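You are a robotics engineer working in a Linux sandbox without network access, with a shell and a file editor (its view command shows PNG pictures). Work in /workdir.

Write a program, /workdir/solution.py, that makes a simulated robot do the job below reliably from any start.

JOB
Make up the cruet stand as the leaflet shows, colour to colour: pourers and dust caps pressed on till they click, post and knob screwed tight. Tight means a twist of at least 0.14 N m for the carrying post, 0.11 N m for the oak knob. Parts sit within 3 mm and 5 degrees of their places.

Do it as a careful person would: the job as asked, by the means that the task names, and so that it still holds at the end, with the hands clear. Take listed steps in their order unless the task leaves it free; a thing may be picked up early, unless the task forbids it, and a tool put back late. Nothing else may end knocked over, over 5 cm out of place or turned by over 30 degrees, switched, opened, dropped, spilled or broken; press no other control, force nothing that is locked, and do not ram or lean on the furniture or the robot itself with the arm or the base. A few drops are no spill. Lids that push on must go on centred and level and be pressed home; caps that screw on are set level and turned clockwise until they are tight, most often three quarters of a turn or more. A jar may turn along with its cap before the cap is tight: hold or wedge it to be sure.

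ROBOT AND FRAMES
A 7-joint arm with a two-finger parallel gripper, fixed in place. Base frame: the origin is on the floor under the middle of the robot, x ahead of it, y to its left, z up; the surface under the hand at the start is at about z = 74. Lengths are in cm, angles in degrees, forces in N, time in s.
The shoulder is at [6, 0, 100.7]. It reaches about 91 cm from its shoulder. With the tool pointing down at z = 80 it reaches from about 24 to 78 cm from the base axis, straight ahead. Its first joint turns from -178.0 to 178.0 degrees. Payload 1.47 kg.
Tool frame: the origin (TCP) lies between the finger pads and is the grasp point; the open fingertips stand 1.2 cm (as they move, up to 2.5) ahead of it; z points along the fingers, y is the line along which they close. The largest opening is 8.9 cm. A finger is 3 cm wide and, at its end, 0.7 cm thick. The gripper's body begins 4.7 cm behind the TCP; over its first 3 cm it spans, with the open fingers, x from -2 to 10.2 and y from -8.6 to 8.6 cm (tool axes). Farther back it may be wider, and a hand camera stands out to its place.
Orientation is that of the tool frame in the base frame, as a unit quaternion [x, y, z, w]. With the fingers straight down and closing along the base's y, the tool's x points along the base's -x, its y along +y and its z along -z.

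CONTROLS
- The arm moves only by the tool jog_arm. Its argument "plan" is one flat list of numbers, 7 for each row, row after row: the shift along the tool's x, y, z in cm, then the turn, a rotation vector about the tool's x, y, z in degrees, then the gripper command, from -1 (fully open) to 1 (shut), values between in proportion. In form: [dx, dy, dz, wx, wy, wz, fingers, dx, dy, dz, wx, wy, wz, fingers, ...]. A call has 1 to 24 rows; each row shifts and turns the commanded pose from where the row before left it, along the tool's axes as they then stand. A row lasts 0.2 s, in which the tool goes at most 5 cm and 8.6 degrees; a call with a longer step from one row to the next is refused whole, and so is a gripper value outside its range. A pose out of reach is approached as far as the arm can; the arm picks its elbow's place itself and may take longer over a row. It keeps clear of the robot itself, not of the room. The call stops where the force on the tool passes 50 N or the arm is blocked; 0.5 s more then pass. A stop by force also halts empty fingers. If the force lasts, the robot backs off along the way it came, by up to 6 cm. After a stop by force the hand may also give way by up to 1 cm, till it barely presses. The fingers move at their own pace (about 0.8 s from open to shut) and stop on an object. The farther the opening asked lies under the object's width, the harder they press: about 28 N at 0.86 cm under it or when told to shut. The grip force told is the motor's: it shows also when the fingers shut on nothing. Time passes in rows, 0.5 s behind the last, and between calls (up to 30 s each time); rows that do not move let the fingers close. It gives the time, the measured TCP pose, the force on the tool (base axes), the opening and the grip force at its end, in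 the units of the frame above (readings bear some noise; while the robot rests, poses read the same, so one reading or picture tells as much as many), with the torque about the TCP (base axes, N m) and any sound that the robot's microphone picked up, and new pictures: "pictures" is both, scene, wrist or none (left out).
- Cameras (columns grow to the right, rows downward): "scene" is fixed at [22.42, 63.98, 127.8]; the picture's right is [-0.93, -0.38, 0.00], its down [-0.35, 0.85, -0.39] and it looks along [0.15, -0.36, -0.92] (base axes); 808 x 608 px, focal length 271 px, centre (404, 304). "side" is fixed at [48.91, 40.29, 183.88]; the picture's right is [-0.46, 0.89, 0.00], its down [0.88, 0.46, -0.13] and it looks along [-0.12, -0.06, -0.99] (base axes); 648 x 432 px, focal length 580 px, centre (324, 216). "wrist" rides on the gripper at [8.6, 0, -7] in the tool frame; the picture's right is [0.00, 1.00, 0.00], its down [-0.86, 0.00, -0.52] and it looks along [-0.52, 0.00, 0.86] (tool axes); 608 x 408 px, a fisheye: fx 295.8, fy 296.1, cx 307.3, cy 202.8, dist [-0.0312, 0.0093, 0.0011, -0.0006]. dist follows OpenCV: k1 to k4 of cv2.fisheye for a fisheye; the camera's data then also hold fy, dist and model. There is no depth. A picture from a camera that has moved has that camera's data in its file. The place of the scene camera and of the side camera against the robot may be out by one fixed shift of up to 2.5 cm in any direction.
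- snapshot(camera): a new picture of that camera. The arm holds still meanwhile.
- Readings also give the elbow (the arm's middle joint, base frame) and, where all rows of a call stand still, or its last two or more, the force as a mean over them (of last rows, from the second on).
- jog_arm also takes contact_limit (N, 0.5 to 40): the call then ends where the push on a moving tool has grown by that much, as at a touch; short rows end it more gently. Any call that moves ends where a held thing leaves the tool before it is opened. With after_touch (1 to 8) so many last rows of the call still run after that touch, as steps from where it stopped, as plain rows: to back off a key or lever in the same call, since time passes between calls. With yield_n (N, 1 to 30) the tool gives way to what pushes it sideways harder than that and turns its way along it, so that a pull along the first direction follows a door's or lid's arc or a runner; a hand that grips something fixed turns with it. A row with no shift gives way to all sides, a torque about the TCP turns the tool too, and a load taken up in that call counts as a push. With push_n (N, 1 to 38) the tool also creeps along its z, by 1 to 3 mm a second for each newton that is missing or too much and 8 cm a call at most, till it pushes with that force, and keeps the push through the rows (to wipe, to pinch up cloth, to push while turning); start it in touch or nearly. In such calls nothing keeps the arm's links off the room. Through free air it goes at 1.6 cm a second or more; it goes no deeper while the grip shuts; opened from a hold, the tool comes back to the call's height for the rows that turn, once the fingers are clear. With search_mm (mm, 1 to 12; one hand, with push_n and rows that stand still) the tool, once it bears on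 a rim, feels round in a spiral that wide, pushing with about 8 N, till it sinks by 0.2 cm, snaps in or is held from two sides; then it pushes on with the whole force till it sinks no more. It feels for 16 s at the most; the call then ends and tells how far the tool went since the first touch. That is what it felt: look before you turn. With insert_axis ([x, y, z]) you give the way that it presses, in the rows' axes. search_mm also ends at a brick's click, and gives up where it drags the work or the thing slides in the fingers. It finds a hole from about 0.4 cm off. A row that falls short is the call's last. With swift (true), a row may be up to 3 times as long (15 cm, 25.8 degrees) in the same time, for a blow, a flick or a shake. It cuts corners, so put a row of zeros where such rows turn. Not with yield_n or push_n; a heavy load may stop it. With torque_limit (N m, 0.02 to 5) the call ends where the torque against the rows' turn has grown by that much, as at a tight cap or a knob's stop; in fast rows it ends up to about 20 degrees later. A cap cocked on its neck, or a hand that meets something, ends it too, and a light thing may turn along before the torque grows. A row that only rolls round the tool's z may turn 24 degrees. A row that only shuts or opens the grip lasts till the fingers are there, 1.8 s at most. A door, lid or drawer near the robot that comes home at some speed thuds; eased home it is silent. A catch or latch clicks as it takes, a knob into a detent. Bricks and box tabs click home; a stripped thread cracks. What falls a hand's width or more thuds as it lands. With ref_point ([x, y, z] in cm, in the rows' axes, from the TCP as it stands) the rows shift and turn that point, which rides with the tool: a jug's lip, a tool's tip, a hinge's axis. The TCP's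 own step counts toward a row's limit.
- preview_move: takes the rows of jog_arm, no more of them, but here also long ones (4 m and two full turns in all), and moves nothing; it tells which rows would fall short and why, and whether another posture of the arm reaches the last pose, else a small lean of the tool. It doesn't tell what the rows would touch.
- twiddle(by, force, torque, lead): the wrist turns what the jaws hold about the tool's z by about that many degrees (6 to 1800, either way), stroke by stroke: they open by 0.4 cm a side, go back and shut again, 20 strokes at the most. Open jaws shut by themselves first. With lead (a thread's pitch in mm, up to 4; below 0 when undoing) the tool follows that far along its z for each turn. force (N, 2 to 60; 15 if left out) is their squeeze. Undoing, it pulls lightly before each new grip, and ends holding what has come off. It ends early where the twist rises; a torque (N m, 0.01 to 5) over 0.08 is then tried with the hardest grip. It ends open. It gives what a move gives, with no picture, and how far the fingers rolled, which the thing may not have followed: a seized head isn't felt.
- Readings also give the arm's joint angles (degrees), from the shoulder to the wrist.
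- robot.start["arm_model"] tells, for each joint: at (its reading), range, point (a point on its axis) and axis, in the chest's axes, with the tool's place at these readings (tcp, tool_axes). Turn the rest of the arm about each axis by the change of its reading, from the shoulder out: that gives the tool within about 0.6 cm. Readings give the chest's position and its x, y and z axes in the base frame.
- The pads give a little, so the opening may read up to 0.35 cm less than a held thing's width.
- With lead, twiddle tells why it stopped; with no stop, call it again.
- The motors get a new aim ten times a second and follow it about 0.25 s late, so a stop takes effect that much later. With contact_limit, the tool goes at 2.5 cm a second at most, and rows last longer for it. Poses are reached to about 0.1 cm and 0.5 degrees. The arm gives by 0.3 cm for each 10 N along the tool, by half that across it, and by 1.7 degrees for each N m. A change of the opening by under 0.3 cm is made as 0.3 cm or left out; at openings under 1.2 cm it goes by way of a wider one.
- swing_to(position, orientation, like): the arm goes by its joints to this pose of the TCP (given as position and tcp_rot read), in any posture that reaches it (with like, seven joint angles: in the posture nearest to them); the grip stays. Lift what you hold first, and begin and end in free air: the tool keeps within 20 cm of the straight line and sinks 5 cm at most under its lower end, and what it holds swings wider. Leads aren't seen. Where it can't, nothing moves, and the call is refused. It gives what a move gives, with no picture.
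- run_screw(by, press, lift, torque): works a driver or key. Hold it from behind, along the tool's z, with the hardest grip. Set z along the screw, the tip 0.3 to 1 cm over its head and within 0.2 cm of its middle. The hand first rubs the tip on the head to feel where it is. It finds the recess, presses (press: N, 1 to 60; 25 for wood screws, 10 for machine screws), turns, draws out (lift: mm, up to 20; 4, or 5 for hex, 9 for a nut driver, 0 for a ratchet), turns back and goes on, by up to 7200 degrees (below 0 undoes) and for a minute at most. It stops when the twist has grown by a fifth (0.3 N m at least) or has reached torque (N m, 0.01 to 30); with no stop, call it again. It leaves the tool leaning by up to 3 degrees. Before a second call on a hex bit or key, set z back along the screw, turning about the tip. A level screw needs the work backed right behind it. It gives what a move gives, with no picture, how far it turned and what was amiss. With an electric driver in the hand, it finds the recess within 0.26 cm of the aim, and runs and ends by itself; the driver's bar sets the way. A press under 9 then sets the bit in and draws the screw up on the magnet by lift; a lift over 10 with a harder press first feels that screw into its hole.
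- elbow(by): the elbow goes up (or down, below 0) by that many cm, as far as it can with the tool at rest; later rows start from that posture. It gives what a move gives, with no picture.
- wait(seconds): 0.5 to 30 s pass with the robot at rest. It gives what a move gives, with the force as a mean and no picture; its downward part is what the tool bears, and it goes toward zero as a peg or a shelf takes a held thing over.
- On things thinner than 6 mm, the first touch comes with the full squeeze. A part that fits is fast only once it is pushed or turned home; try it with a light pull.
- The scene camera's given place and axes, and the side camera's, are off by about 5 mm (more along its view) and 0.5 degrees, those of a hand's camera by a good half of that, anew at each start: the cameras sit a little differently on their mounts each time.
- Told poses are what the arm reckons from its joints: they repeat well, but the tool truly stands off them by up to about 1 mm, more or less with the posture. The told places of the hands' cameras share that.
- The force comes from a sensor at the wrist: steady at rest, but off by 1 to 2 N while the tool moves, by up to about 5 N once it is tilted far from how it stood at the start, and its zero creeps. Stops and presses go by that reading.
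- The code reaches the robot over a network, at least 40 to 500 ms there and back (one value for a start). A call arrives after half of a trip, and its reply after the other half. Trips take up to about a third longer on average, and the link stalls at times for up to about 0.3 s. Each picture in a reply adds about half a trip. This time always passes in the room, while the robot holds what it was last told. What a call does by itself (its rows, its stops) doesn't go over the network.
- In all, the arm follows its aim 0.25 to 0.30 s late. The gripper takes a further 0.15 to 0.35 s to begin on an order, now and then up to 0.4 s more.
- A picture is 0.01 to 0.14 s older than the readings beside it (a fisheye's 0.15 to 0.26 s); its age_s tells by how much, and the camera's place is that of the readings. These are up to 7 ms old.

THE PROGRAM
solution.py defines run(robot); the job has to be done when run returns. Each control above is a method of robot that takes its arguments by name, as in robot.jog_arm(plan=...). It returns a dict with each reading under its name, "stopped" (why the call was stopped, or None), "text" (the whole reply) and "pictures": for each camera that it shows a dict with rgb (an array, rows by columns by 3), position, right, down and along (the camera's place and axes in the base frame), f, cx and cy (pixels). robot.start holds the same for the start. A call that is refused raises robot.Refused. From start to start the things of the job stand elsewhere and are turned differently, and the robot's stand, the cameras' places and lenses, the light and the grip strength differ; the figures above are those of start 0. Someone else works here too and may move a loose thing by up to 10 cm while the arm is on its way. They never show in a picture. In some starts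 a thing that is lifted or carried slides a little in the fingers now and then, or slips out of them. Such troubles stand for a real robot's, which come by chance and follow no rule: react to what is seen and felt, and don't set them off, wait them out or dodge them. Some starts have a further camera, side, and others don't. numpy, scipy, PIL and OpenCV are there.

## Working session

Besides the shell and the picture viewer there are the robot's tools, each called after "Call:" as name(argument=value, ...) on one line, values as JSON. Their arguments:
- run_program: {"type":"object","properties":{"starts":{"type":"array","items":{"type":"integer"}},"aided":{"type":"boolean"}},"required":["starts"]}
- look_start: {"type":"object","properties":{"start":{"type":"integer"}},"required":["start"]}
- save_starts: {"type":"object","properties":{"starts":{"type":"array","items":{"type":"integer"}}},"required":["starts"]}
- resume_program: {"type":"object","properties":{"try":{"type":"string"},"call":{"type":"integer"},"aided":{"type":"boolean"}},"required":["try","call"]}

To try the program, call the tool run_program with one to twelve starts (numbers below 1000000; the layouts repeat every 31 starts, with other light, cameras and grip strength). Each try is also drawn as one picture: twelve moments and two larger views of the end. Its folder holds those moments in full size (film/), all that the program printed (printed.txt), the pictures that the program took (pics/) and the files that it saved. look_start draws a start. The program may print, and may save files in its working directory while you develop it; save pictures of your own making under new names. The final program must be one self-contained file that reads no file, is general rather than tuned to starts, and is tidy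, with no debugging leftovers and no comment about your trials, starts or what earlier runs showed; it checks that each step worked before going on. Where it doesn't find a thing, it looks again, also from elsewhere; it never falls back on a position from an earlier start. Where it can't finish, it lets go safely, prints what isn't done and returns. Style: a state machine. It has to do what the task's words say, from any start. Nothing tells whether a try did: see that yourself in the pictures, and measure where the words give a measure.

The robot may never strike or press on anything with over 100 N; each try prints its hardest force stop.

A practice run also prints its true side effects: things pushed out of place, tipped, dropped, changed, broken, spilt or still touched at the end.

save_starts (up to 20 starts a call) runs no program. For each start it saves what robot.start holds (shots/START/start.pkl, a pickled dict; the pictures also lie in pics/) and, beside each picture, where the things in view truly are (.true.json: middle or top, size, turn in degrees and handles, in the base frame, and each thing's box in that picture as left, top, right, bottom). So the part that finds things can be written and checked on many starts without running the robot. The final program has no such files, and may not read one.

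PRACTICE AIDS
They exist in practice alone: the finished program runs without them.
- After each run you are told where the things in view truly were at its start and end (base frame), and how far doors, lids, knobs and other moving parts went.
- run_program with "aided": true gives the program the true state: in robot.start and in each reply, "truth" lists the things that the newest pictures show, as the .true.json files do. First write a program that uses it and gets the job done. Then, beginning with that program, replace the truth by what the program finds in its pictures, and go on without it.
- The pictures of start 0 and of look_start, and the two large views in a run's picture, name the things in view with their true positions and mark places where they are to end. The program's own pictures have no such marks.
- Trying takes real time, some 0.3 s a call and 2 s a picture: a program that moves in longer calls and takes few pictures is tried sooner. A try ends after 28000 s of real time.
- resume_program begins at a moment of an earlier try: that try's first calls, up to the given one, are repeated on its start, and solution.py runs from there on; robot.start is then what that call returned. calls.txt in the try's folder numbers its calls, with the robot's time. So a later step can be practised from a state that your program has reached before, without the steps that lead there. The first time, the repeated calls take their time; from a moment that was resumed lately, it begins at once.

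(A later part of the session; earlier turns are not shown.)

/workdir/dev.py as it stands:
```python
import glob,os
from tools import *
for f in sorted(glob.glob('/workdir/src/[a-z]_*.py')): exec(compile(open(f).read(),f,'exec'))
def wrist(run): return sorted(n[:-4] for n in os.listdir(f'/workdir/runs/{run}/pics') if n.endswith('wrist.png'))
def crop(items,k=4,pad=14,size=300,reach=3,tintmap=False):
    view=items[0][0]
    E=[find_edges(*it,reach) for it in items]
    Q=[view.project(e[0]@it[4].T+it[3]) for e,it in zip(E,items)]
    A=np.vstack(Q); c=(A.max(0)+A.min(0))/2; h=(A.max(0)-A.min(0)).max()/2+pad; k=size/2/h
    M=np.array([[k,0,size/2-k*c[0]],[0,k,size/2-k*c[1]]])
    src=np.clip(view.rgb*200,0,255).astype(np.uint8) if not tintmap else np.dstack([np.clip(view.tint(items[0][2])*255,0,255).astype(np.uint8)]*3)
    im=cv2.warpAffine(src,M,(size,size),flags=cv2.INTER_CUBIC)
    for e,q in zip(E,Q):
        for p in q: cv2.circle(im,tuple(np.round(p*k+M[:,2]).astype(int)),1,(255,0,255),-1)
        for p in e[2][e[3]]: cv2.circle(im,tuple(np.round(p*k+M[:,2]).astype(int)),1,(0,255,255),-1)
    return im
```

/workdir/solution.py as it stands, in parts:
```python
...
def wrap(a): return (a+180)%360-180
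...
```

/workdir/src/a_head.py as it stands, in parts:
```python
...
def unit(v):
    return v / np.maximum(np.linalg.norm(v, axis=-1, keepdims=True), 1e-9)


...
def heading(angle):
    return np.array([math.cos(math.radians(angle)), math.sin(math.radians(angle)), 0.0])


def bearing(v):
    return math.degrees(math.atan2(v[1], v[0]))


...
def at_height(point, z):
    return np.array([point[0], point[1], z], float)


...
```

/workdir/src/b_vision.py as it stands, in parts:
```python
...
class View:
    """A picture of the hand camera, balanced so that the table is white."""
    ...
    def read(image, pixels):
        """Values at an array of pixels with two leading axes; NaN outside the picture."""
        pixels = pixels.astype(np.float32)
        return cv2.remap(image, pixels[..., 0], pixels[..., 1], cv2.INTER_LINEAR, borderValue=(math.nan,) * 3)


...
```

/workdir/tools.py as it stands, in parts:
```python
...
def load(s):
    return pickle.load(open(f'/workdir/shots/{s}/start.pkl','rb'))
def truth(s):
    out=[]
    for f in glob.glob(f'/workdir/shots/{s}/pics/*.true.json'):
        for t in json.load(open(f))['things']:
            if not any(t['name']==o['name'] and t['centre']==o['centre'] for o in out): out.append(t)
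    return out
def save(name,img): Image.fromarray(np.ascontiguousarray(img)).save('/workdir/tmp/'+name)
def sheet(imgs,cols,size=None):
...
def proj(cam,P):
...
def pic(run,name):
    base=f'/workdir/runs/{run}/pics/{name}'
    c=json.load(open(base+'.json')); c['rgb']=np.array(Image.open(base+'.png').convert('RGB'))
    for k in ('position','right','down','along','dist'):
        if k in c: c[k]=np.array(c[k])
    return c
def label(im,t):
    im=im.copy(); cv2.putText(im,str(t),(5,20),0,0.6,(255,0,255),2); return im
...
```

View /workdir/start0/pics/000_scene.png

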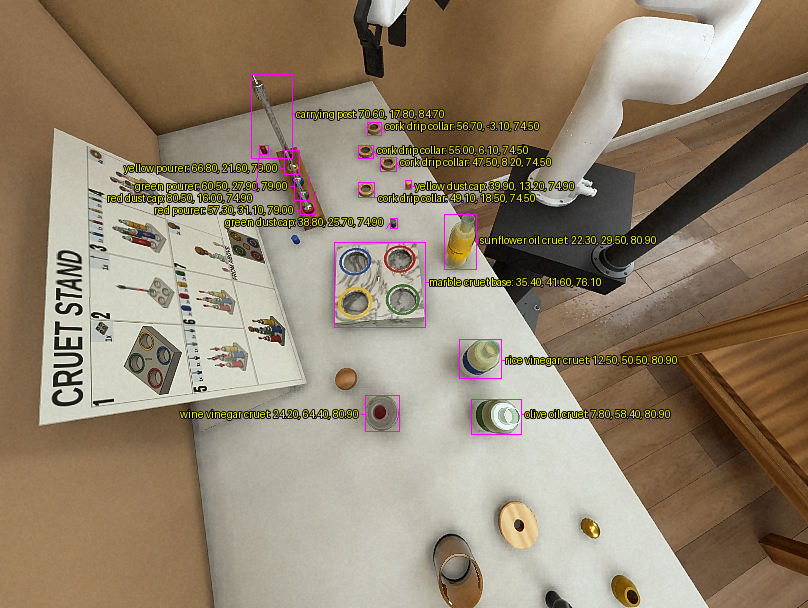

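```bash
cd /workdir && python -c "
from tools import *
for s in (0,3):
  for t in truth(s): print(s,{k:v for k,v in t.items() if k not in ('box',)})
print(load(0).keys()); print(load(0)['arm_model'])
" | cut -c1-330; ls runs/004_start3 runs/007_start1/pics; python cal.py
```

```text
0 {'name': 'marble cruet base', 'centre': [35.4, 41.6, 76.1], 'size': [17.4, 17.4, 4.2], 'yaw': 26.0, 'tilt': 0, 'foot_top_z': [74.0, 78.2]}
0 {'name': 'olive oil cruet', 'centre': [7.8, 58.4, 80.9], 'size': [4.8, 4.8, 13.8], 'yaw': -162.0, 'tilt': 0, 'foot_top_z': [74.0, 87.8]}
0 {'name': 'cork drip collar', 'centre': [56.7, -3.1, 74.5], 'size': [4.0, 4.0, 1.1], 'yaw': -57.0, 'tilt': 0, 'foot_top_z': [74.0, 75.1]}
0 {'name': 'sunflower oil cruet', 'centre': [22.3, 29.5, 80.9], 'size': [4.8, 4.8, 13.8], 'yaw': -19.0, 'tilt': 0, 'foot_top_z': [74.0, 87.8]}
0 {'name': 'cork drip collar', 'centre': [55.0, 6.1, 74.5], 'size': [4.0, 4.0, 1.1], 'yaw': -150.0, 'tilt': 0, 'foot_top_z': [74.0, 75.1]}
0 {'name': 'wine vinegar cruet', 'centre': [24.2, 64.4, 80.9], 'size': [4.8, 4.8, 13.8], 'yaw': 113.0, 'tilt': 0, 'foot_top_z': [74.0, 87.8]}
0 {'name': 'cork drip collar', 'centre': [47.5, 8.2, 74.5], 'size': [4.0, 4.0, 1.1], 'yaw': -54.0, 'tilt': 0, 'foot_top_z': [74.0, 75.1]}
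0 {'name': 'rice vinegar cruet', 'centre': [12.5, 50.5, 80.9], 'size': [4.8, 4.8, 13.8], 'yaw': 54.0, 'tilt': 0, 'foot_top_z': [74.0, 87.8]}
0 {'name': 'cork drip collar', 'centre': [49.1, 18.5, 74.5], 'size': [4.0, 4.0, 1.1], 'yaw': -105.0, 'tilt': 0, 'foot_top_z': [74.0, 75.1]}
0 {'name': 'carrying post', 'centre': [70.6, 17.8, 84.7], 'size': [2.4, 2.4, 20.4], 'yaw': -135.0, 'tilt': 0, 'foot_top_z': [74.5, 94.9]}
0 {'name': 'green pourer', 'centre': [60.5, 27.9, 79.0], 'size': [2.6, 2.6, 7.2], 'yaw': -45.0, 'tilt': 0, 'foot_top_z': [75.4, 82.6]}
0 {'name': 'green dust cap', 'centre': [38.8, 25.7, 74.9], 'size': [1.5, 1.5, 1.8], 'yaw': 132.0, 'tilt': 0, 'foot_top_z': [74.0, 75.8]}
0 {'name': 'yellow pourer', 'centre': [66.8, 21.6, 79.0], 'size': [2.6, 2.6, 7.2], 'yaw': -45.0, 'tilt': 0, 'foot_top_z': [75.4, 82.6]}
0 {'name': 'yellow dust cap', 'centre': [39.9, 13.2, 74.9], 'size': [1.5, 1.5, 1.8], 'yaw': 151.0, 'tilt': 0, 'foot_top_z': [74.0, 75.8]}
0 {'name': 'red pourer', 'centre': [57.3, 31.1, 79.0], 'size': [2.6, 2.6, 7.2], 'yaw': -45.0, 'tilt': 0, 'foot_top_z': [75.4, 82.6]}
0 {'name': 'red dust cap', 'centre': [80.5, 16.0, 74.9], 'size': [1.5, 1.5, 1.8], 'yaw': 84.0, 'tilt': 0, 'foot_top_z': [74.0, 75.8]}
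3 {'name': 'marble cruet base', 'centre': [48.0, 9.5, 76.1], 'size': [17.4, 17.4, 4.2], 'yaw': 4.0, 'tilt': 0, 'foot_top_z': [74.0, 78.2]}
3 {'name': 'olive oil cruet', 'centre': [60.5, 34.2, 80.9], 'size': [4.8, 4.8, 13.8], 'yaw': -12.0, 'tilt': 0, 'foot_top_z': [74.0, 87.8]}
3 {'name': 'cork drip collar', 'centre': [39.0, -35.1, 74.5], 'size': [4.0, 4.0, 1.1], 'yaw': -92.0, 'tilt': 0, 'foot_top_z': [74.0, 75.1]}
3 {'name': 'sunflower oil cruet', 'centre': [42.0, 42.7, 80.9], 'size': [4.8, 4.8, 13.8], 'yaw': -164.0, 'tilt': 0, 'foot_top_z': [74.0, 87.8]}
3 {'name': 'cork drip collar', 'centre': [64.1, 2.3, 74.5], 'size': [4.0, 4.0, 1.1], 'yaw': 21.0, 'tilt': 0, 'foot_top_z': [74.0, 75.1]}
3 {'name': 'wine vinegar cruet', 'centre': [33.5, 22.8, 80.9], 'size': [4.8, 4.8, 13.8], 'yaw': 140.0, 'tilt': 0, 'foot_top_z': [74.0, 87.8]}
3 {'name': 'cork drip collar', 'centre': [47.8, -5.0, 74.5], 'size': [4.0, 4.0, 1.1], 'yaw': -75.0, 'tilt': 0, 'foot_top_z': [74.0, 75.1]}
3 {'name': 'rice vinegar cruet', 'centre': [28.9, 35.6, 80.9], 'size': [4.8, 4.8, 13.8], 'yaw': 175.0, 'tilt': 0, 'foot_top_z': [74.0, 87.8]}
3 {'name': 'cork drip collar', 'centre': [31.9, -26.0, 74.5], 'size': [4.0, 4.0, 1.1], 'yaw': -179.0, 'tilt': 0, 'foot_top_z': [74.0, 75.1]}
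3 {'name': 'carrying post', 'centre': [57.5, -27.3, 84.7], 'size': [2.4, 2.4, 20.4], 'yaw': 180.0, 'tilt': 0, 'foot_top_z': [74.5, 94.9]}
3 {'name': 'green pourer', 'centre': [57.5, -13.0, 79.0], 'size': [2.6, 2.6, 7.2], 'yaw': -90.0, 'tilt': 0, 'foot_top_z': [75.4, 82.6]}
3 {'name': 'green dust cap', 'centre': [39.5, -8.9, 74.9], 'size': [1.5, 1.5, 1.8], 'yaw': -5.0, 'tilt': 0, 'foot_top_z': [74.0, 75.8]}
3 {'name': 'yellow pourer', 'centre': [57.5, -22.0, 79.0], 'size': [2.6, 2.6, 7.2], 'yaw': -90.0, 'tilt': 0, 'foot_top_z': [75.4, 82.6]}
3 {'name': 'yellow dust cap', 'centre': [69.9, -14.4, 74.9], 'size': [1.5, 1.5, 1.8], 'yaw': -22.0, 'tilt': 0, 'foot_top_z': [74.0, 75.8]}
3 {'name': 'red pourer', 'centre': [57.5, -8.5, 79.0], 'size': [2.6, 2.6, 7.2], 'yaw': -90.0, 'tilt': 0, 'foot_top_z': [75.4, 82.6]}
3 {'name': 'red dust cap', 'centre': [35.4, 5.1, 74.9], 'size': [1.5, 1.5, 1.8], 'yaw': -8.0, 'tilt': 0, 'foot_top_z': [74.0, 75.8]}
dict_keys(['stopped', 'text', 'time', 'position', 'tcp_rot', 'ft_force', 'torque', 'width', 'gripper_force', 'joint angles', 'elbow', 'chest position', 'chest axes', 'pictures', 'arm_model'])
{'at': [96.72, -38.91, -62.71, 122.55, -34.55, 79.86, -132.81], 'range': [[-175.0, 175.0], [-116.0, 118.0], [-175.0, 175.0], [-3.0, 181.0], [-175.0, 175.0], [-95.0, 178.0], [-175.0, 175.0]], 'point': [[6.0, 0.0, 0.0], [6.0, 0.0, 0.0], [8.15, -18.28, 22.8], [12.57, -15.87, 24.31], [39.48, 6.69, 24.57], [39.48, 6.69, 24.57], [44.6
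runs/004_start3:
calls.txt
film
film.png
pics
printed.txt
solution.py

runs/007_start1/pics:
000_scene.json
000_scene.png
000_side.json
000_side.png
000_wrist.json
000_wrist.png
002_wrist.json
002_wrist.png
005_wrist.json
005_wrist.png
006_wrist.json
006_wrist.png
008_wrist.json
008_wrist.png
009_wrist.json
009_wrist.png
012_wrist.json
012_wrist.png
027_wrist.json
027_wrist.png
030_wrist.json
030_wrist.png
032_wrist.json
032_wrist.png
047_wrist.json
047_wrist.png
051_wrist.json
051_wrist.png
054_wrist.json
054_wrist.png
069_wrist.json
069_wrist.png
071_wrist.json
071_wrist.png
004_start3 [ 4.7963e+01  9.4620e+00  4.0930e+00 -1.7800e-01 -4.0000e-03  8.3100e-01
  5.5000e-02  2.2000e-02 -6.5000e-02  7.6800e+01  4.7070e+00  3.1010e+00] [1.   0.99 0.97 1.   1.   1.   0.99 1.   1.   1.   0.88 1.   0.82 0.89
 0.75 0.96 1.   1.   0.86 0.94 1.   0.99 0.97 1.   0.39 0.56 0.48 0.4 ] 0.28089165687561035
outer/inner growth [0.001 0.01  0.383]
004_start3 [ 4.7959e+01  9.4550e+00  4.0730e+00 -1.8700e-01  1.4000e-02  8.0700e-01
  7.9000e-02  3.6000e-02 -4.3000e-02  7.6800e+01  4.7000e+00  3.1200e+00] [1.   0.99 0.97 1.   1.   0.99 0.96 1.   0.99 0.98 0.73 1.   0.83 0.8
 0.84 0.9  1.   0.99 0.7  0.74 1.   0.98 0.93 1.   0.57 0.54 0.61 0.57] 0.1649792194366455
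outer/inner growth [-0.009  0.02   0.484]
004_start3 [ 4.796e+01  9.437e+00  4.034e+00 -1.630e-01  1.180e-01  7.900e-01
  3.720e-01 -5.400e-02 -1.570e-01  7.680e+01  4.700e+00  3.120e+00] [0.94 0.97 0.7  1.   1.   0.97 0.32 0.58 0.99 0.77 0.78 0.67] 0.06498146057128906
outer/inner growth [-0.005  0.025  0.694]
004_start3 [ 4.7943e+01  9.4490e+00  4.0170e+00 -1.6000e-01 -1.5000e-02  7.6900e-01
  4.5000e-02 -7.3000e-02  3.3000e-02  7.6800e+01  4.7000e+00  3.1200e+00] [1.   1.   0.94 0.97 1.   0.95 0.95 1.   0.98 0.98 0.93 1.  ] 0.06990528106689453
outer/inner growth [-0.007  0.014  0.477]
003_start0 [ 3.5246e+01  4.1393e+01  2.5701e+01  6.7000e-02 -3.0100e-01  8.7000e-02
 -3.1000e-02 -2.7600e-01 -5.9000e-02  7.6800e+01  4.7000e+00  3.1200e+00] [1.   0.97 0.88 0.97 0.75 0.99 0.84 0.85 0.32 0.3  0.57 0.6  0.96 0.84
 0.56 0.7  0.99 0.96 0.76 1.   1.   0.89 0.83 0.2 ] 0.13981080055236816
outer/inner growth [-0.009  0.042  0.55 ]
```

```bash
cd /workdir && python -c "
from tools import *
ims=[]
for s in range(31):
  st=load(s)
  for c in ('scene','side'):
    if c not in st['pictures']: continue
    cam=st['pictures'][c]
    from scipy.spatial.transform import Rotation as R
    M=R.from_quat(st['tcp_rot']).as_matrix(); p=np.array(st['position'])
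    ctr=p+M@[2,0,-12]; q=proj(cam,ctr); d=np.linalg.norm(ctr-cam['position']); h=cam['f']*22/d
    H,W=cam['rgb'].shape[:2]
    al=M.T@((ctr-cam['position'])/d)
    if q[0]>h*.5 and q[0]<W-h*.5 and q[1]>h*.7 and q[1]<H-h*.7 and abs(al[2])<0.75:
      k=200/h; A=np.array([[k,0,200-k*q[0]],[0,k,200-k*q[1]]]); im=cv2.warpAffine(cam['rgb'],A,(400,400),flags=cv2.INTER_CUBIC)
      for P in ([0,0,0],[8.6,0,-7],[10.2,0,-4.7],[0,8.6,-4.7],[0,-8.6,-4.7],[0,0,-24.7]):
        cv2.circle(im,tuple((proj(cam,p+M@P)*k+A[:,2]).astype(int)),3,(255,0,255),-1)
      ims.append((h,label(im,f'{s}{c} {al.round(1)}')))
ims.sort(key=lambda t:-t[0]); print(len(ims))
save('a.png',sheet([i for _,i in ims[:6]],3))
print(load(0)['arm_model'])
for s in range(31):
  st=load(s); p=st['position']; b=[t for t in truth(s) if 'base' in t['name']]
  az=lambda p: np.degrees(np.arctan2(p[1],p[0]-6))
  A=[az(t['centre']) for t in truth(s)]
  print(s,'hand az %.0f r %.0f z %.0f'%(az(p),np.hypot(p[0]-6,p[1]),p[2]),'q',np.round(st['joint angles']).astype(int),'base az %.0f'%az(b[0]['centre']) if b else None,'things %.0f..%.0f'%(min(A),max(A)))
"
```

```text
17
{'at': [96.72, -38.91, -62.71, 122.55, -34.55, 79.86, -132.81], 'range': [[-175.0, 175.0], [-116.0, 118.0], [-175.0, 175.0], [-3.0, 181.0], [-175.0, 175.0], [-95.0, 178.0], [-175.0, 175.0]], 'point': [[6.0, 0.0, 0.0], [6.0, 0.0, 0.0], [8.15, -18.28, 22.8], [12.57, -15.87, 24.31], [39.48, 6.69, 24.57], [39.48, 6.69, 24.57], [44.65, 12.26, 14.87]], 'axis': [[0.0, 0.0, 1.0], [-0.9931, -0.117, 0.0], [0.0735, -0.6238, 0.7782], [-0.5362, 0.6332, 0.5582], [0.6693, 0.7219, -0.1759], [-0.7333, 0.6799, -0.0002], [0.0002, 0.0, -1.0]], 'slides': [False, False, False, False, False, False, False], 'tcp': [44.65, 12.26, -0.11], 'tool_axes': [[-1.0, 0.0004, -0.0002], [0.0004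, 1.0, 0.0], [0.0002, 0.0, -1.0]]}
0 hand az 18 r 41 z 101 q [  97  -39  -63  122  -35   80 -133] base az 55 things -3..88
1 hand az 101 r 54 z 107 q [101  12   0  85   0  82 -78] base az 90 things 38..113
2 hand az 44 r 48 z 108 q [  43    1    1   98    0   81 -136] base az 84 things 51..117
3 hand az 30 r 41 z 103 q [  65  -16  -31  120   -8   74 -142] base az 13 things -47..57
4 hand az 11 r 43 z 105 q [  93  -32  -65  113  -29   83 -144] base az 55 things 8..88
5 hand az 62 r 49 z 105 q [  59    1    3  102    0   77 -117] base az 95 things 44..123
6 hand az 31 r 42 z 103 q [  52  -13  -19  119   -4   74 -145] base az 93 things 37..127
7 hand az -59 r 32 z 105 q [-57 -30  -1 131  -1  80 122] base az 15 things -63..41
8 hand az 26 r 40 z 109 q [  71  -20  -37  113  -12   84 -143] base az 83 things 41..110
9 hand az 87 r 44 z 100 q [ 86  -6   1 118   0  68 -93] base az 94 things 46..136
10 hand az 11 r 41 z 105 q [  90  -36  -60  115  -30   85 -143] base az 53 things 9..94
11 hand az -39 r 33 z 99 q [-49 -29   8 139   4  69 137] base az 16 things -51..54
12 hand az -11 r 40 z 108 q [-97 -44  59 111  36  94 136] base az 39 things -12..67
13 hand az 45 r 49 z 103 q [  45    2    0  104    0   74 -135] base az 92 things 55..123
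14 hand az 66 r 33 z 105 q [  66  -29    0  131    0   78 -114] base az 94 things 52..131
15 hand az 54 r 48 z 104 q [  53    1    2  103    0   76 -126] base az 70 things 17..91
16 hand az -59 r 35 z 109 q [-60 -25   0 120   0  85 121] base az 9 things -38..53
17 hand az 108 r 44 z 104 q [107  -8   1 114   0  74 -72] base az 90 things 47..130
18 hand az 102 r 37 z 103 q [102 -22   0 129   0  73 -78] base az 93 things 41..130
19 hand az -54 r 32 z 110 q [-53 -31   0 124   0  87 126] base az 26 things -37..50
20 hand az 2 r 42 z 109 q [  87  -35  -62  107  -30   91 -151] base az 60 things 2..87
21 hand az 80 r 42 z 107 q [  80  -12    0  113    0   79 -100] base az 92 things 46..119
22 hand az 59 r 39 z 103 q [  58  -18    1  124    0   73 -121] base az 88 things 42..120
23 hand az 42 r 49 z 101 q [  39    2    2  108    0   70 -138] base az 55 things -0..86
24 hand az 28 r 40 z 103 q [  70  -19  -37  121  -12   74 -142] base az 63 things 2..93
25 hand az 111 r 44 z 99 q [110  -6   1 120   0  66 -69] base az 93 things 41..109
26 hand az 86 r 52 z 107 q [ 86   9   0  89   0  82 -94] base az 92 things 37..129
27 hand az -29 r 47 z 106 q [-29  -2   0 104   0  78 151] base az 9 things -38..58
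28 hand az 33 r 44 z 102 q [  36   -8   -2  116    0   71 -146] base az 9 things -54..47
29 hand az -64 r 40 z 106 q [-64 -16   0 118   0  77 116] base az 12 things -57..51
30 hand az -9 r 40 z 103 q [-96 -49  62 119  42  90 135] base az 52 things 7..80
```

View /workdir/tmp/a.png

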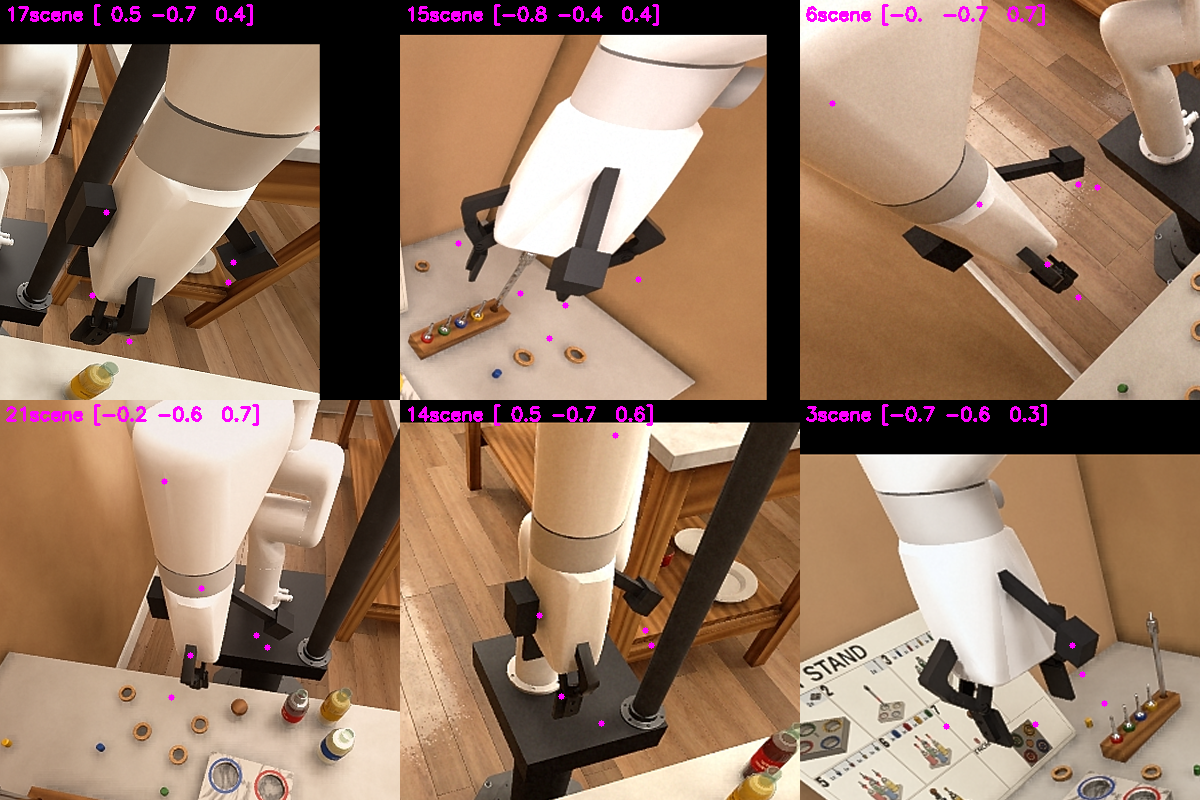

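```bash
cd /workdir && cat > src/d_room.py <<'EOF'


# ---------------------------------------------------------------- room to move in
# A pose is (x, y, z, twist, pitch). At twist 0 the camera is on the side away from the
# shoulder; pitch tips the fingers towards the camera's side.

SHOULDER = np.array([6.0, 0.0, 100.7])
UPPER_ARM, FOREARM, STRETCH = 29.8, 35.1, 63.9
OPEN = 8.88


def azimuth(points):
    points = np.asarray(points, float)
    return np.degrees(np.arctan2(points[..., 1] - SHOULDER[1], points[..., 0] - SHOULDER[0]))


def pose_at(point, twist=0.0, pitch=0.0):
    return np.array([*point[:3], twist, pitch], float)


def raised(pose, by):
    return pose + [0, 0, by, 0, 0]


def tool_axes(poses):
    yaw, pitch = np.radians(azimuth(poses) - poses[..., 3]), np.radians(poses[..., 4:5])
    level = np.stack([np.cos(yaw), np.sin(yaw), 0 * yaw], -1)
    return np.stack([level * np.cos(pitch) + UP * np.sin(pitch), np.cross(-UP, level),
                     level * np.sin(pitch) - UP * np.cos(pitch)], -1)


def between(a, b, step):
    """Poses from a (left out) to b, at most step cm and 8 degrees apart."""
    angle = abs(b[3] - a[3]) + abs(b[4] - a[4]) + 1.3 * abs(wrap(azimuth(b) - azimuth(a)))
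    count = max(1, math.ceil(np.linalg.norm(b[:3] - a[:3]) / step), math.ceil(angle / 8.0))
    return a + np.outer(np.arange(1, count + 1) / count, b - a)


def hand_balls(width):
    """Balls (x, y, z, radius) in the tool's frame that cover the hand."""
    half = width / 2
    tip = math.sqrt(5.7 ** 2 - (half - 0.8) ** 2) - 3.18
    balls = [(9.2, 0, -7.6, 2.4), (6.3, 0, -10.5, 1.5), (0, 0, -10.5, 3.8), (0, 0, -14.5, 4.6),
             (-4.5, 0, -14.5, 3.0), (0, 0, -20, 4.8), (0, 0, -25, 5.0)]
    for s in (1, -1):
        balls += [(0, 1.8 * s, -6.9, 2.3), (0, s * (half + 2.4), -5.6, 2.0), (0, s * (half / 2 + 3.6), -9, 1.8),
                  (0, s * (half + 1.0), tip - 3.6, 1.6), (0, s * (half + 0.45), tip - 0.5, 0.55)]
        balls += [(x, s * (half + 0.45), tip - back, 0.55) for x in (-1, 1) for back in (0.5, 1.7)]
    return np.array(balls, float)


def block(centre, radius, top, half=(0, 0), yaw=0):
    """An obstacle: an upright cylinder, or a box with half sides."""
    return (centre[0], centre[1], radius, top, *half, math.cos(math.radians(yaw)), math.sin(math.radians(yaw)))


class Space:
    """Tells how much room the arm has, with its opening and its load, and finds ways."""

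    def __init__(self, blocks, table, width, load=()):
        self.blocks = np.array(blocks, np.float32).reshape(-1, 8).T
        self.table = table
        self.hand = hand_balls(width)
        self.load = np.array(load, float).reshape(-1, 2)

    def room(self, poses):
        """The least clearance at each pose; negative where the pose is out of reach."""
        axes, tcp = tool_axes(poses), poses[:, :3]
        along, out = axes[:, :, 2], at_height(-SHOULDER, 0) + tcp * [1, 1, 0]
        wrist = tcp - 24.7 * along - 7.6 * unit(out - along * np.sum(out * along, 1, keepdims=True))
        span = np.linalg.norm(wrist - SHOULDER, axis=1, keepdims=True)
        line = (wrist - SHOULDER) / span
        part = (span ** 2 + UPPER_ARM ** 2 - FOREARM ** 2) / (2 * span)
        elbow = SHOULDER + part * line + np.sqrt(np.maximum(UPPER_ARM ** 2 - part ** 2, 0)) * unit(UP - line * line[:, 2:])
        centres = np.concatenate([
            tcp[:, None] + np.einsum("nij,mj->nmi", axes, self.hand[:, :3]),
            tcp[:, None] - self.load[:, :1] * UP,
            wrist[:, None] + np.linspace(0, 0.84, 7)[:, None] * (elbow - wrist)[:, None]], 1).astype(np.float32)
        radii = np.concatenate([self.hand[:, 3], self.load[:, 1], [6.0] + [5.2] * 6]).astype(np.float32)
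        x, y, radius, top, half_x, half_y, c, s = self.blocks
        dx, dy = centres[..., :1] - x, centres[..., 1:2] - y
        u, v = np.maximum(abs(dx * c + dy * s) - half_x, 0), np.maximum(abs(dy * c - dx * s) - half_y, 0)
        aside, above = np.maximum(np.sqrt(u * u + v * v) - radius, 0), np.maximum(centres[..., 2:] - top, 0)
        nearest = np.sqrt(np.min(aside * aside + above * above, -1, initial=1e4))
        clearance = np.min(np.minimum(nearest, self.table.room(centres)) - radii, 1)
        return np.where((span[:, 0] < STRETCH) & (np.linalg.norm(out, axis=1) > 20), clearance, -9.0)

    def way(self, start, goal, height_cost=0.0):
        """The corners of a clear way from start to goal, or None."""
        ends = np.array([start, goal])
        tight = self.room(ends)

        def clear(pairs):
            runs = [between(a, b, 2.0) for a, b in pairs]
            poses = np.vstack(runs)
            need = np.min(tight + 0.15 * np.linalg.norm(poses[:, None, :3] - ends[:, :3], axis=2), 1, initial=2.0)
            spare = self.room(poses) - need
            return np.minimum.reduceat(spare, np.cumsum([0] + [len(r) for r in runs[:-1]])) > -0.15

        def cost(a, b):
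            length = np.linalg.norm(b[..., :3] - a[..., :3], axis=-1) + 0.5 * abs(b[..., 3] - a[..., 3]) / 8
            return length * (1 + height_cost * ((a[..., 2] + b[..., 2]) / 2 - TABLE))

        sides = []
        for end in ends:
            out, left = heading(azimuth(end)), heading(azimuth(end) + 90)
            levels = [z for z in {end[2], *ends[:, 2], end[2] + 3, end[2] + 8, 101, 107, 115} if z >= end[2]]
            corners = [pose_at(at_height(end[:3] + a * out + b * left, z), *end[3:])
                       for a in (0, 7, -7, -16, -27) for b in (0, 10, -10) for z in levels]
            sides.append(np.array(corners)[clear([(end, c) for c in corners])])
        first, last = sides
        order = np.argsort(cost(start, first)[:, None] + cost(first[:, None], last) + cost(last, goal), axis=None)
        for batch in np.array_split(order, len(order) // 25 + 1):
            pairs = [(first[i // len(last)], last[i % len(last)]) for i in batch]
            for pair in itertools.compress(pairs, clear(pairs) if pairs else ()):
                return [*pair, goal]
        return None
EOF
cat > src/e_arm.py <<'EOF'


# ---------------------------------------------------------------- the arm

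class Arm:
    """Moves the hand through poses and keeps the latest readings."""

    def __init__(self, robot):
        self.robot = robot
        self.fingers = -1.0
        self.fix = np.zeros(6)
        self.heard = ""
        self.take(robot.start)

    def take(self, reply):
        self.reply = reply
        self.position = np.array(reply["position"], float)
        self.axes = Rotation.from_quat(reply["tcp_rot"]).as_matrix()
        self.width = reply["width"]
        self.joints = np.array(reply["joint angles"], float)
        self.heard += str(reply.get("heard") or "")
        twist = azimuth(self.position) - bearing(self.axes[:, 1]) - 90
        pitch = math.degrees(math.asin(self.axes[2, 0]))
        self.pose = pose_at(self.position, self.joints[6] + wrap(twist - self.joints[6]), pitch)
        return reply

    def jog(self, rows, pictures="none", **options):
        """Runs rows of six numbers; tells whether they ran to their end."""
        for begin in range(0, len(rows), 24):
            plan = [float(v) for row in rows[begin:begin + 24] for v in (*row, self.fingers)]
            shown = pictures if begin + 24 >= len(rows) else "none"
            if self.take(self.robot.jog_arm(plan=plan, pictures=shown, **options))["stopped"]:
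                return False
        return True

    def follow(self, corners, step=4.0, rest=0, **options):
        """Goes straight from corner to corner, then rests for some rows."""
        rows, pose, place, axes = [], self.pose, self.position, self.axes
        for corner in corners:
            if rows and np.allclose(corner, pose):
                continue
            rows += [np.zeros(6)] * bool(rows)
            for pose in between(pose, corner, step):
                then = tool_axes(pose)
                rows.append([*(pose[:3] - place) @ axes, *Rotation.from_matrix(axes.T @ then).as_rotvec(degrees=True)])
                place, axes = pose[:3], then
        return self.jog(rows + [np.zeros(6)] * rest, **options)

    def trim(self, pose, tip=np.zeros(3), within=0.05):
        """Corrects the pose until a point that rides with the tool is in its place."""
        for _ in range(3):
            miss = pose[:3] + tool_axes(pose) @ tip - self.position - self.axes @ tip
            if np.linalg.norm(miss[:2]) < within and abs(miss[2]) < 2 * within:
                break
            self.jog([[*miss @ self.axes, 0, 0, 0], np.zeros(6)])

    def set_fingers(self, width, now=True):
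        self.fingers = float(np.clip(1 - 2 * width / OPEN, -1, 1))
        if now:
            self.jog([np.zeros(6)])

    def look(self):
        """The picture that came with the last move, or a new one."""
        pictures = self.reply.pop("pictures", None) or {}
        if "wrist" not in pictures:
            pictures = self.robot.snapshot(camera="wrist")["pictures"]
        return View(pictures["wrist"], self.fix)

    def raise_elbow(self):
        """Brings the arm back to its upright posture; the hand must be in free air."""
        like = [float(azimuth(self.position)), *self.joints[1:]]
        like[2], like[4], like[6] = 0.0, 0.0, float(self.pose[3])
        try:
            self.take(self.robot.swing_to(position=self.reply["position"], orientation=self.reply["tcp_rot"], like=like))
        except self.robot.Refused as refusal:
            print(refusal)
EOF
cat > exp1.py <<'EOF'

class NoTable:
    def room(self,c): return np.full(c.shape[:-1],99.,np.float32)
def run(robot):
    import json
    a=Arm(robot); T=robot.start['truth']
    B=[t for t in T if 'base' in t['name']][0]; b=np.array(B['centre'])
    def polar(an,r,z,tw=0,pi=0): return pose_at(at_height(SHOULDER+r*heading(an),z),tw,pi)
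    log=[]
    def P(*x): log.append(' '.join(str(v) for v in x))
    a.follow([polar(azimuth(a.position),38,112,a.pose[3])])
    a.follow([polar(azimuth(b),44,110,0,35)])
    P('before',a.joints,a.reply['time'],a.pose.round(2))
    if abs(a.joints[2])>12:
        a.raise_elbow(); P('after',a.joints,a.reply['time'],a.pose.round(2),a.reply['stopped'])
    for d in (0,-32,32):
        g=polar(azimuth(b)+d,46,108,0,35); a.follow([g],rest=2,pictures='wrist'); P(d,a.joints,(a.pose-g).round(2),a.reply['stopped'])
    T=a.reply['truth']+T
    blocks=[block(t['centre'],t['size'][0]/2+0.3,t['foot_top_z'][1]) for t in T]
    for z,tw in ((102,0),(102,110),(102,-110),(88,-110),(88,0),(88,110)):
        S=Space(blocks,NoTable(),OPEN)
        g=pose_at(at_height(b,z)+(heading(azimuth(b)-tw)*(3 if z>95 else -2)),tw)
        if S.room(g[None])[0]<2.5 or gap(b,SHOULDER)>55 and tw==0 and z<95: P('skip',z,tw); continue
        w=S.way(a.pose,g)
        if w is None: P('noway'); continue
        a.follow(w,rest=2,pictures='wrist'); P(z,tw,a.joints,(a.pose-g).round(2),a.reply['stopped'],a.reply['time'])
    open('log.txt','w').write('\n'.join(log))
EOF
cat > build.sh <<'EOF'
#!/bin/bash
cd /workdir; cat src/[a-z]_*.py $1 > solution.py; python -c "import ast;ast.parse(open('/workdir/solution.py').read())"; wc -l solution.py
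EOF
chmod +x build.sh; ./build.sh exp1.py; python - <<'EOF'
from dev import *
import time
class NoTable:
    def room(self,c): return np.full(c.shape[:-1],99.,np.float32)
T=truth(3); blocks=[block(t['centre'],t['size'][0]/2+0.3,t['foot_top_z'][1]) for t in T]+[block([48,9.5],1.2,97.2)]
S=Space(blocks[:1]+blocks[2:],NoTable(),2.3,[(d,2.5) for d in (11.8,9,6)])
t=time.time(); print(np.round(S.way(pose_at([60.5,34.2,91]),pose_at([43,4.5,93],100),0.1),1),time.time()-t)
st=load(0)
class R: start=st
a=Arm(R); print(a.pose, tool_axes(a.pose).round(3), a.axes.round(3))
EOF
```

```text
444 solution.py
[[ 46.9  25.7  91.    0.    0. ]
 [ 34.8  13.6  96.  100.    0. ]
 [ 43.    4.5  93.  100.    0. ]] 0.07641029357910156
[  44.66         12.26        100.6        -162.40494785    0.        ] [[-1.  0. -0.]
 [ 0.  1.  0.]
 [ 0. -0. -1.]] [[-1.  0.  0.]
 [ 0.  1.  0.]
 [ 0.  0. -1.]]
```

Call:
run_program(starts=[0,7,12], aided=true)

```text
start 0: the program ran to its end; ended at 50 s after 13 calls; force stops 0; side effects: none; picture: runs/008_start0/film.png
truly, at the start (base frame, cm): marble cruet base middle [35.4, 41.6, 76.1], turned 26.0 degrees; olive oil cruet middle [7.8, 58.4, 80.9], turned -162.0 degrees; cork drip collar middle [56.7, -3.1, 74.5], turned -57.0 degrees; sunflower oil cruet middle [22.3, 29.5, 80.9], turned -19.0 degrees; cork drip collar middle [55.0, 6.1, 74.5], turned -150.0 degrees; wine vinegar cruet middle [24.2, 64.4, 80.9], turned 113.0 degrees; cork drip collar middle [47.5, 8.2, 74.5], turned -54.0 degrees; rice vinegar cruet middle [12.5, 50.5, 80.9], turned 54.0 degrees; cork drip collar middle [49.1, 18.5, 74.5], turned -105.0 degrees; carrying post middle [70.6, 17.8, 84.7], turned -135.0 degrees; green pourer middle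 [60.5, 27.9, 79.0], turned -45.0 degrees; green dust cap middle [38.8, 25.7, 74.9], turned 132.0 degrees; yellow pourer middle [66.8, 21.6, 79.0], turned -45.0 degrees; yellow dust cap middle [39.9, 13.2, 74.9], turned 151.0 degrees; red pourer middle [57.3, 31.1, 79.0], turned -45.0 degrees; red dust cap middle [80.5, 16.0, 74.9], turned 84.0 degrees
truly, at the end (base frame, cm): marble cruet base middle [35.4, 41.6, 76.1], turned 26.0 degrees; olive oil cruet middle [7.8, 58.4, 80.9], turned -162.0 degrees; cork drip collar middle [56.7, -3.1, 74.5], turned -57.0 degrees; sunflower oil cruet middle [22.3, 29.5, 80.9], turned -19.0 degrees; cork drip collar middle [55.0, 6.1, 74.5], turned -150.0 degrees; wine vinegar cruet middle [24.2, 64.4, 80.9], turned 113.0 degrees; cork drip collar middle [47.5, 8.2, 74.5], turned -54.0 degrees; rice vinegar cruet middle [12.5, 50.5, 80.9], turned 54.0 degrees; cork drip collar middle [49.1, 18.5, 74.5], turned -105.0 degrees; carrying post middle [70.6, 17.8, 84.7], turned -135.0 degrees; green pourer middle [60.5, 27.9, 79.0], turned -45.0 degrees; green dust cap middle [38.8, 25.7, 74.9], turned 132.0 degrees; yellow pourer middle [66.8, 21.6, 79.0], turned -45.0 degrees; yellow dust cap middle [39.9, 13.2, 74.9], turned 151.0 degrees; red pourer middle [57.3, 31.1, 79.0], turned -45.0 degrees; red dust cap middle [80.5, 16.0, 74.9], turned 84.0 degrees

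start 7: the program ran to its end; ended at 44 s after 13 calls; force stops 0; side effects: none; picture: runs/008_start7/film.png
truly, at the start (base frame, cm): marble cruet base middle [54.3, 12.8, 76.1], turned -5.0 degrees; olive oil cruet middle [39.5, 28.7, 80.9], turned 76.0 degrees; cork drip collar middle [45.4, -24.0, 74.5], turned -39.0 degrees; sunflower oil cruet middle [55.9, -5.4, 80.9], turned -178.0 degrees; cork drip collar middle [32.1, -27.6, 74.5], turned 105.0 degrees; wine vinegar cruet middle [35.1, 9.3, 80.9], turned 113.0 degrees; cork drip collar middle [42.5, -7.4, 74.5], turned -6.0 degrees; rice vinegar cruet middle [59.8, 32.3, 80.9], turned 168.0 degrees; cork drip collar middle [46.5, -38.0, 74.5], turned 121.0 degrees; carrying post middle [64.9, -39.3, 84.7], turned -167.0 degrees; green pourer middle [61.5, -25.4, 79.0], turned -77.0 degrees; green dust cap middle [40.8, -34.4, 74.9], turned -32.0 degrees; yellow pourer middle [63.6, -34.1, 79.0], turned -77.0 degrees; yellow dust cap middle [32.7, -42.6, 74.9], turned 43.0 degrees; red pourer middle [60.5, -21.0, 79.0], turned -77.0 degrees; red dust cap middle [29.0, -45.9, 74.9], turned -20.0 degrees
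truly, at the end (base frame, cm): marble cruet base middle [54.3, 12.8, 76.1], turned -5.0 degrees; olive oil cruet middle [39.5, 28.7, 80.9], turned 76.0 degrees; cork drip collar middle [45.4, -24.0, 74.5], turned -39.0 degrees; sunflower oil cruet middle [55.9, -5.4, 80.9], turned -178.0 degrees; cork drip collar middle [32.1, -27.6, 74.5], turned 105.0 degrees; wine vinegar cruet middle [35.1, 9.3, 80.9], turned 113.0 degrees; cork drip collar middle [42.5, -7.4, 74.5], turned -6.0 degrees; rice vinegar cruet middle [59.8, 32.3, 80.9], turned 168.0 degrees; cork drip collar middle [46.5, -38.0, 74.5], turned 121.0 degrees; carrying post middle [64.9, -39.3, 84.7], turned -167.0 degrees; green pourer middle [61.5, -25.4, 79.0], turned -77.0 degrees; green dust cap middle [40.8, -34.4, 74.9], turned -32.0 degrees; yellow pourer middle [63.6, -34.1, 79.0], turned -77.0 degrees; yellow dust cap middle [32.7, -42.6, 74.9], turned 43.0 degrees; red pourer middle [60.5, -21.0, 79.0], turned -77.0 degrees; red dust cap middle [29.0, -45.9, 74.9], turned -20.0 degrees

start 12: the program ran to its end; ended at 48 s after 14 calls; force stops 0; side effects: none; picture: runs/008_start12/film.png
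truly, at the start (base frame, cm): marble cruet base middle [50.6, 36.4, 76.1], turned -76.0 degrees; olive oil cruet middle [38.3, 52.9, 80.9], turned 99.0 degrees; cork drip collar middle [39.5, -7.1, 74.5], turned -100.0 degrees; sunflower oil cruet middle [57.2, 66.1, 80.9], turned 106.0 degrees; cork drip collar middle [30.8, 24.0, 74.5], turned 45.0 degrees; wine vinegar cruet middle [32.9, 62.4, 80.9], turned 126.0 degrees; cork drip collar middle [31.1, 10.8, 74.5], turned -86.0 degrees; rice vinegar cruet middle [35.1, 41.0, 80.9], turned 170.0 degrees; cork drip collar middle [72.7, 2.0, 74.5], turned 178.0 degrees; carrying post middle [54.3, -1.0, 84.7], turned 164.0 degrees; green pourer middle [58.2, 12.7, 79.0], turned -106.0 degrees; green dust cap middle [48.4, 19.4, 74.9], turned 57.0 degrees; yellow pourer middle [55.7, 4.1, 79.0], turned -106.0 degrees; yellow dust cap middle [37.0, 27.8, 74.9], turned 4.0 degrees; red pourer middle [59.4, 17.1, 79.0], turned -106.0 degrees; red dust cap middle [39.0, 10.1, 74.9], turned 92.0 degrees
truly, at the end (base frame, cm): marble cruet base middle [50.6, 36.4, 76.1], turned -76.0 degrees; olive oil cruet middle [38.3, 52.9, 80.9], turned 99.0 degrees; cork drip collar middle [39.5, -7.1, 74.5], turned -100.0 degrees; sunflower oil cruet middle [57.2, 66.1, 80.9], turned 106.0 degrees; cork drip collar middle [30.8, 24.0, 74.5], turned 45.0 degrees; wine vinegar cruet middle [32.9, 62.4, 80.9], turned 126.0 degrees; cork drip collar middle [31.1, 10.8, 74.5], turned -86.0 degrees; rice vinegar cruet middle [35.1, 41.0, 80.9], turned 170.0 degrees; cork drip collar middle [72.7, 2.0, 74.5], turned 178.0 degrees; carrying post middle [54.3, -1.0, 84.7], turned 164.0 degrees; green pourer middle [58.2, 12.7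, 79.0], turned -106.0 degrees; green dust cap middle [48.4, 19.4, 74.9], turned 57.0 degrees; yellow pourer middle [55.7, 4.1, 79.0], turned -106.0 degrees; yellow dust cap middle [37.0, 27.8, 74.9], turned 4.0 degrees; red pourer middle [59.4, 17.1, 79.0], turned -106.0 degrees; red dust cap middle [39.0, 10.1, 74.9], turned 92.0 degrees
```

```bash
cd /workdir; for d in runs/008*; do echo $d; cat $d/log.txt; echo; done
```

```text
runs/008_start0
before [ 62.4 -32.8  -6.7 139.2  -6.   38.7   4.4] 9.5 [ 31.41  35.91 109.84  -0.18  34.78]
0 [ 62.1 -28.3  -6.7 139.1  -6.2  34.1   4.6] [ 0.02 -0.08  0.06  0.08  0.01] None
-32 [ 41.5 -29.3 -16.7 138.7 -15.4  35.3  11.1] [-0.03  0.04  0.1  -0.17 -0.08] None
32 [ 84.  -27.4   2.4 139.1   1.6  33.4  -1.1] [ 0.11  0.23 -0.27  0.11 -0.23] None
102 0 [63.4 11.9 -9.7 93.8  2.1 74.2 -1.5] [-0.01 -0.07 -0.01  0.05  0.26] None 22.3
102 110 [ 65.4   4.6 -14.5 102.9   1.2  72.8 108.9] [ 0.03  0.03  0.04 -0.33  0.06] None 27.4
102 -110 [ 5.660e+01  4.300e+00  1.400e+00  1.031e+02 -1.000e-01  7.270e+01
 -1.097e+02] [0.06 0.   0.05 0.09 0.  ] None 36.3
88 -110 [  59.    14.5   -6.8  113.9    2.3   51.8 -111.5] [-0.04 -0.04 -0.02  0.16  0.23] None 39.1
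88 0 [ 67.7   9.8 -13.3 120.5   2.8  49.6  -2.1] [ 0.    0.04 -0.03 -0.15  0.41] None 44.2
88 110 [ 81.9  16.2 -26.9 113.4   9.3  52.8 103.3] [ 0.01 -0.03 -0.05  0.04 -0.05] None 49.3
runs/008_start12
before [  7.7 -36.6  25.7 138.1  27.6  42.8 -20.5] 9.9 [ 4.0070e+01  2.7740e+01  1.0991e+02 -9.0000e-02  3.4890e+01]
after [ 35.6 -32.8   3.  139.4   3.3  38.6  -2.4] 11.4 [4.0030e+01 2.7740e+01 1.0987e+02 7.0000e-02 3.4760e+01] None
0 [ 35.4 -27.9   3.4 139.1   3.4  33.6  -2.4] [0.08 0.04 0.08 0.02 0.18] None
-32 [ 13.5 -28.2  -5.6 139.2  -5.5  34.    3.8] [-0.02 -0.03  0.08 -0.08  0.11] None
32 [ 57.1 -28.9  12.8 139.1  12.2  34.4  -9.1] [-0.08 -0.01  0.07 -0.19  0.17] None
102 0 [36.3 27.   3.9 72.2 -1.8 81.   1.1] [ 0.04 -0.11 -0.04  0.11 -0.25] None 23.3
102 110 [ 44.9  17.7 -10.4  86.    3.3  76.4 107.6] [-0.04 -0.02 -0.04 -0.21 -0.07] None 28.1
102 -110 [  28.7   18.2   16.3   85.9   -5.2   76.6 -106.5] [ 0.03 -0.06 -0.07  0.14 -0.08] None 36.5
88 -110 [  28.5   26.6   10.7   96.3   -6.    57.9 -106.3] [-0.11 -0.06  0.06 -0.2  -0.24] None 39.0
skip 88 0
88 110 [ 59.3  27.9 -22.   96.2  12.1  58.1 102.3] [ 0.07 -0.01  0.06  0.08 -0.22] None 47.5
runs/008_start7
before [ 14.  -32.8   0.8 139.7   0.4  38.   -0.2] 9.0 [4.8500e+01 1.1260e+01 1.0979e+02 9.0000e-02 3.5050e+01]
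0 [ 13.9 -28.1   1.1 139.4   0.3  33.6   0. ] [-0.03  0.08  0.03  0.18  0.2 ] None
-32 [ -7.1 -28.   -9.2 138.9  -7.8  34.2   5.7] [ 0.06 -0.04 -0.04 -0.04 -0.19] None
32 [ 35.  -28.4  10.7 138.8   9.9  35.1  -7.4] [-0.17  0.03 -0.06 -0.23 -0.61] None
102 0 [15.4  9.6 -0.9 96.7  0.3 73.3 -0.2] [-0.03 -0.16 -0.1  -0.02  0.36] None 20.1
102 110 [ 17.8   2.6  -6.4 105.    0.3  72.6 109.8] [0.03 0.06 0.07 0.12 0.01] None 24.7
102 -110 [  16.     2.5    2.3  105.1   -0.2   72.5 -109.9] [ 0.03  0.07  0.04 -0.1   0.  ] None 32.7
88 -110 [  12.5   12.3    0.   116.7    0.4   50.5 -110.6] [-0.01 -0.06  0.03 -0.21  0.12] None 35.1
88 0 [ 26.3   8.2 -11.7 122.3   2.2  49.7  -1.5] [0.02 0.08 0.04 0.11 0.  ] None 39.7
88 110 [ 34.8  13.3 -18.8 116.1   5.5  51.4 106.2] [ 0.   -0.04  0.01  0.16 -0.  ] None 44.3
```

```bash
cd /workdir && python -c "
from dev import *
ims=[]
for r in ('008_start0','008_start12'):
  for n in wrist(r)[1:4]: ims.append(label(pic(r,n)['rgb'],r+n))
save('a.png',sheet([ims[i] for i in (0,3,1,4,2,5)],2))
"; ls runs/008_start0/pics | tr '\n' ' '
```

```text
000_scene.json 000_scene.png 000_side.json 000_side.png 000_wrist.json 000_wrist.png 005_wrist.json 005_wrist.png 006_wrist.json 006_wrist.png 008_wrist.json 008_wrist.png 009_wrist.json 009_wrist.png 011_wrist.json 011_wrist.png 015_wrist.json 015_wrist.png 016_wrist.json 016_wrist.png 018_wrist.json 018_wrist.png 020_wrist.json 020_wrist.png 
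```

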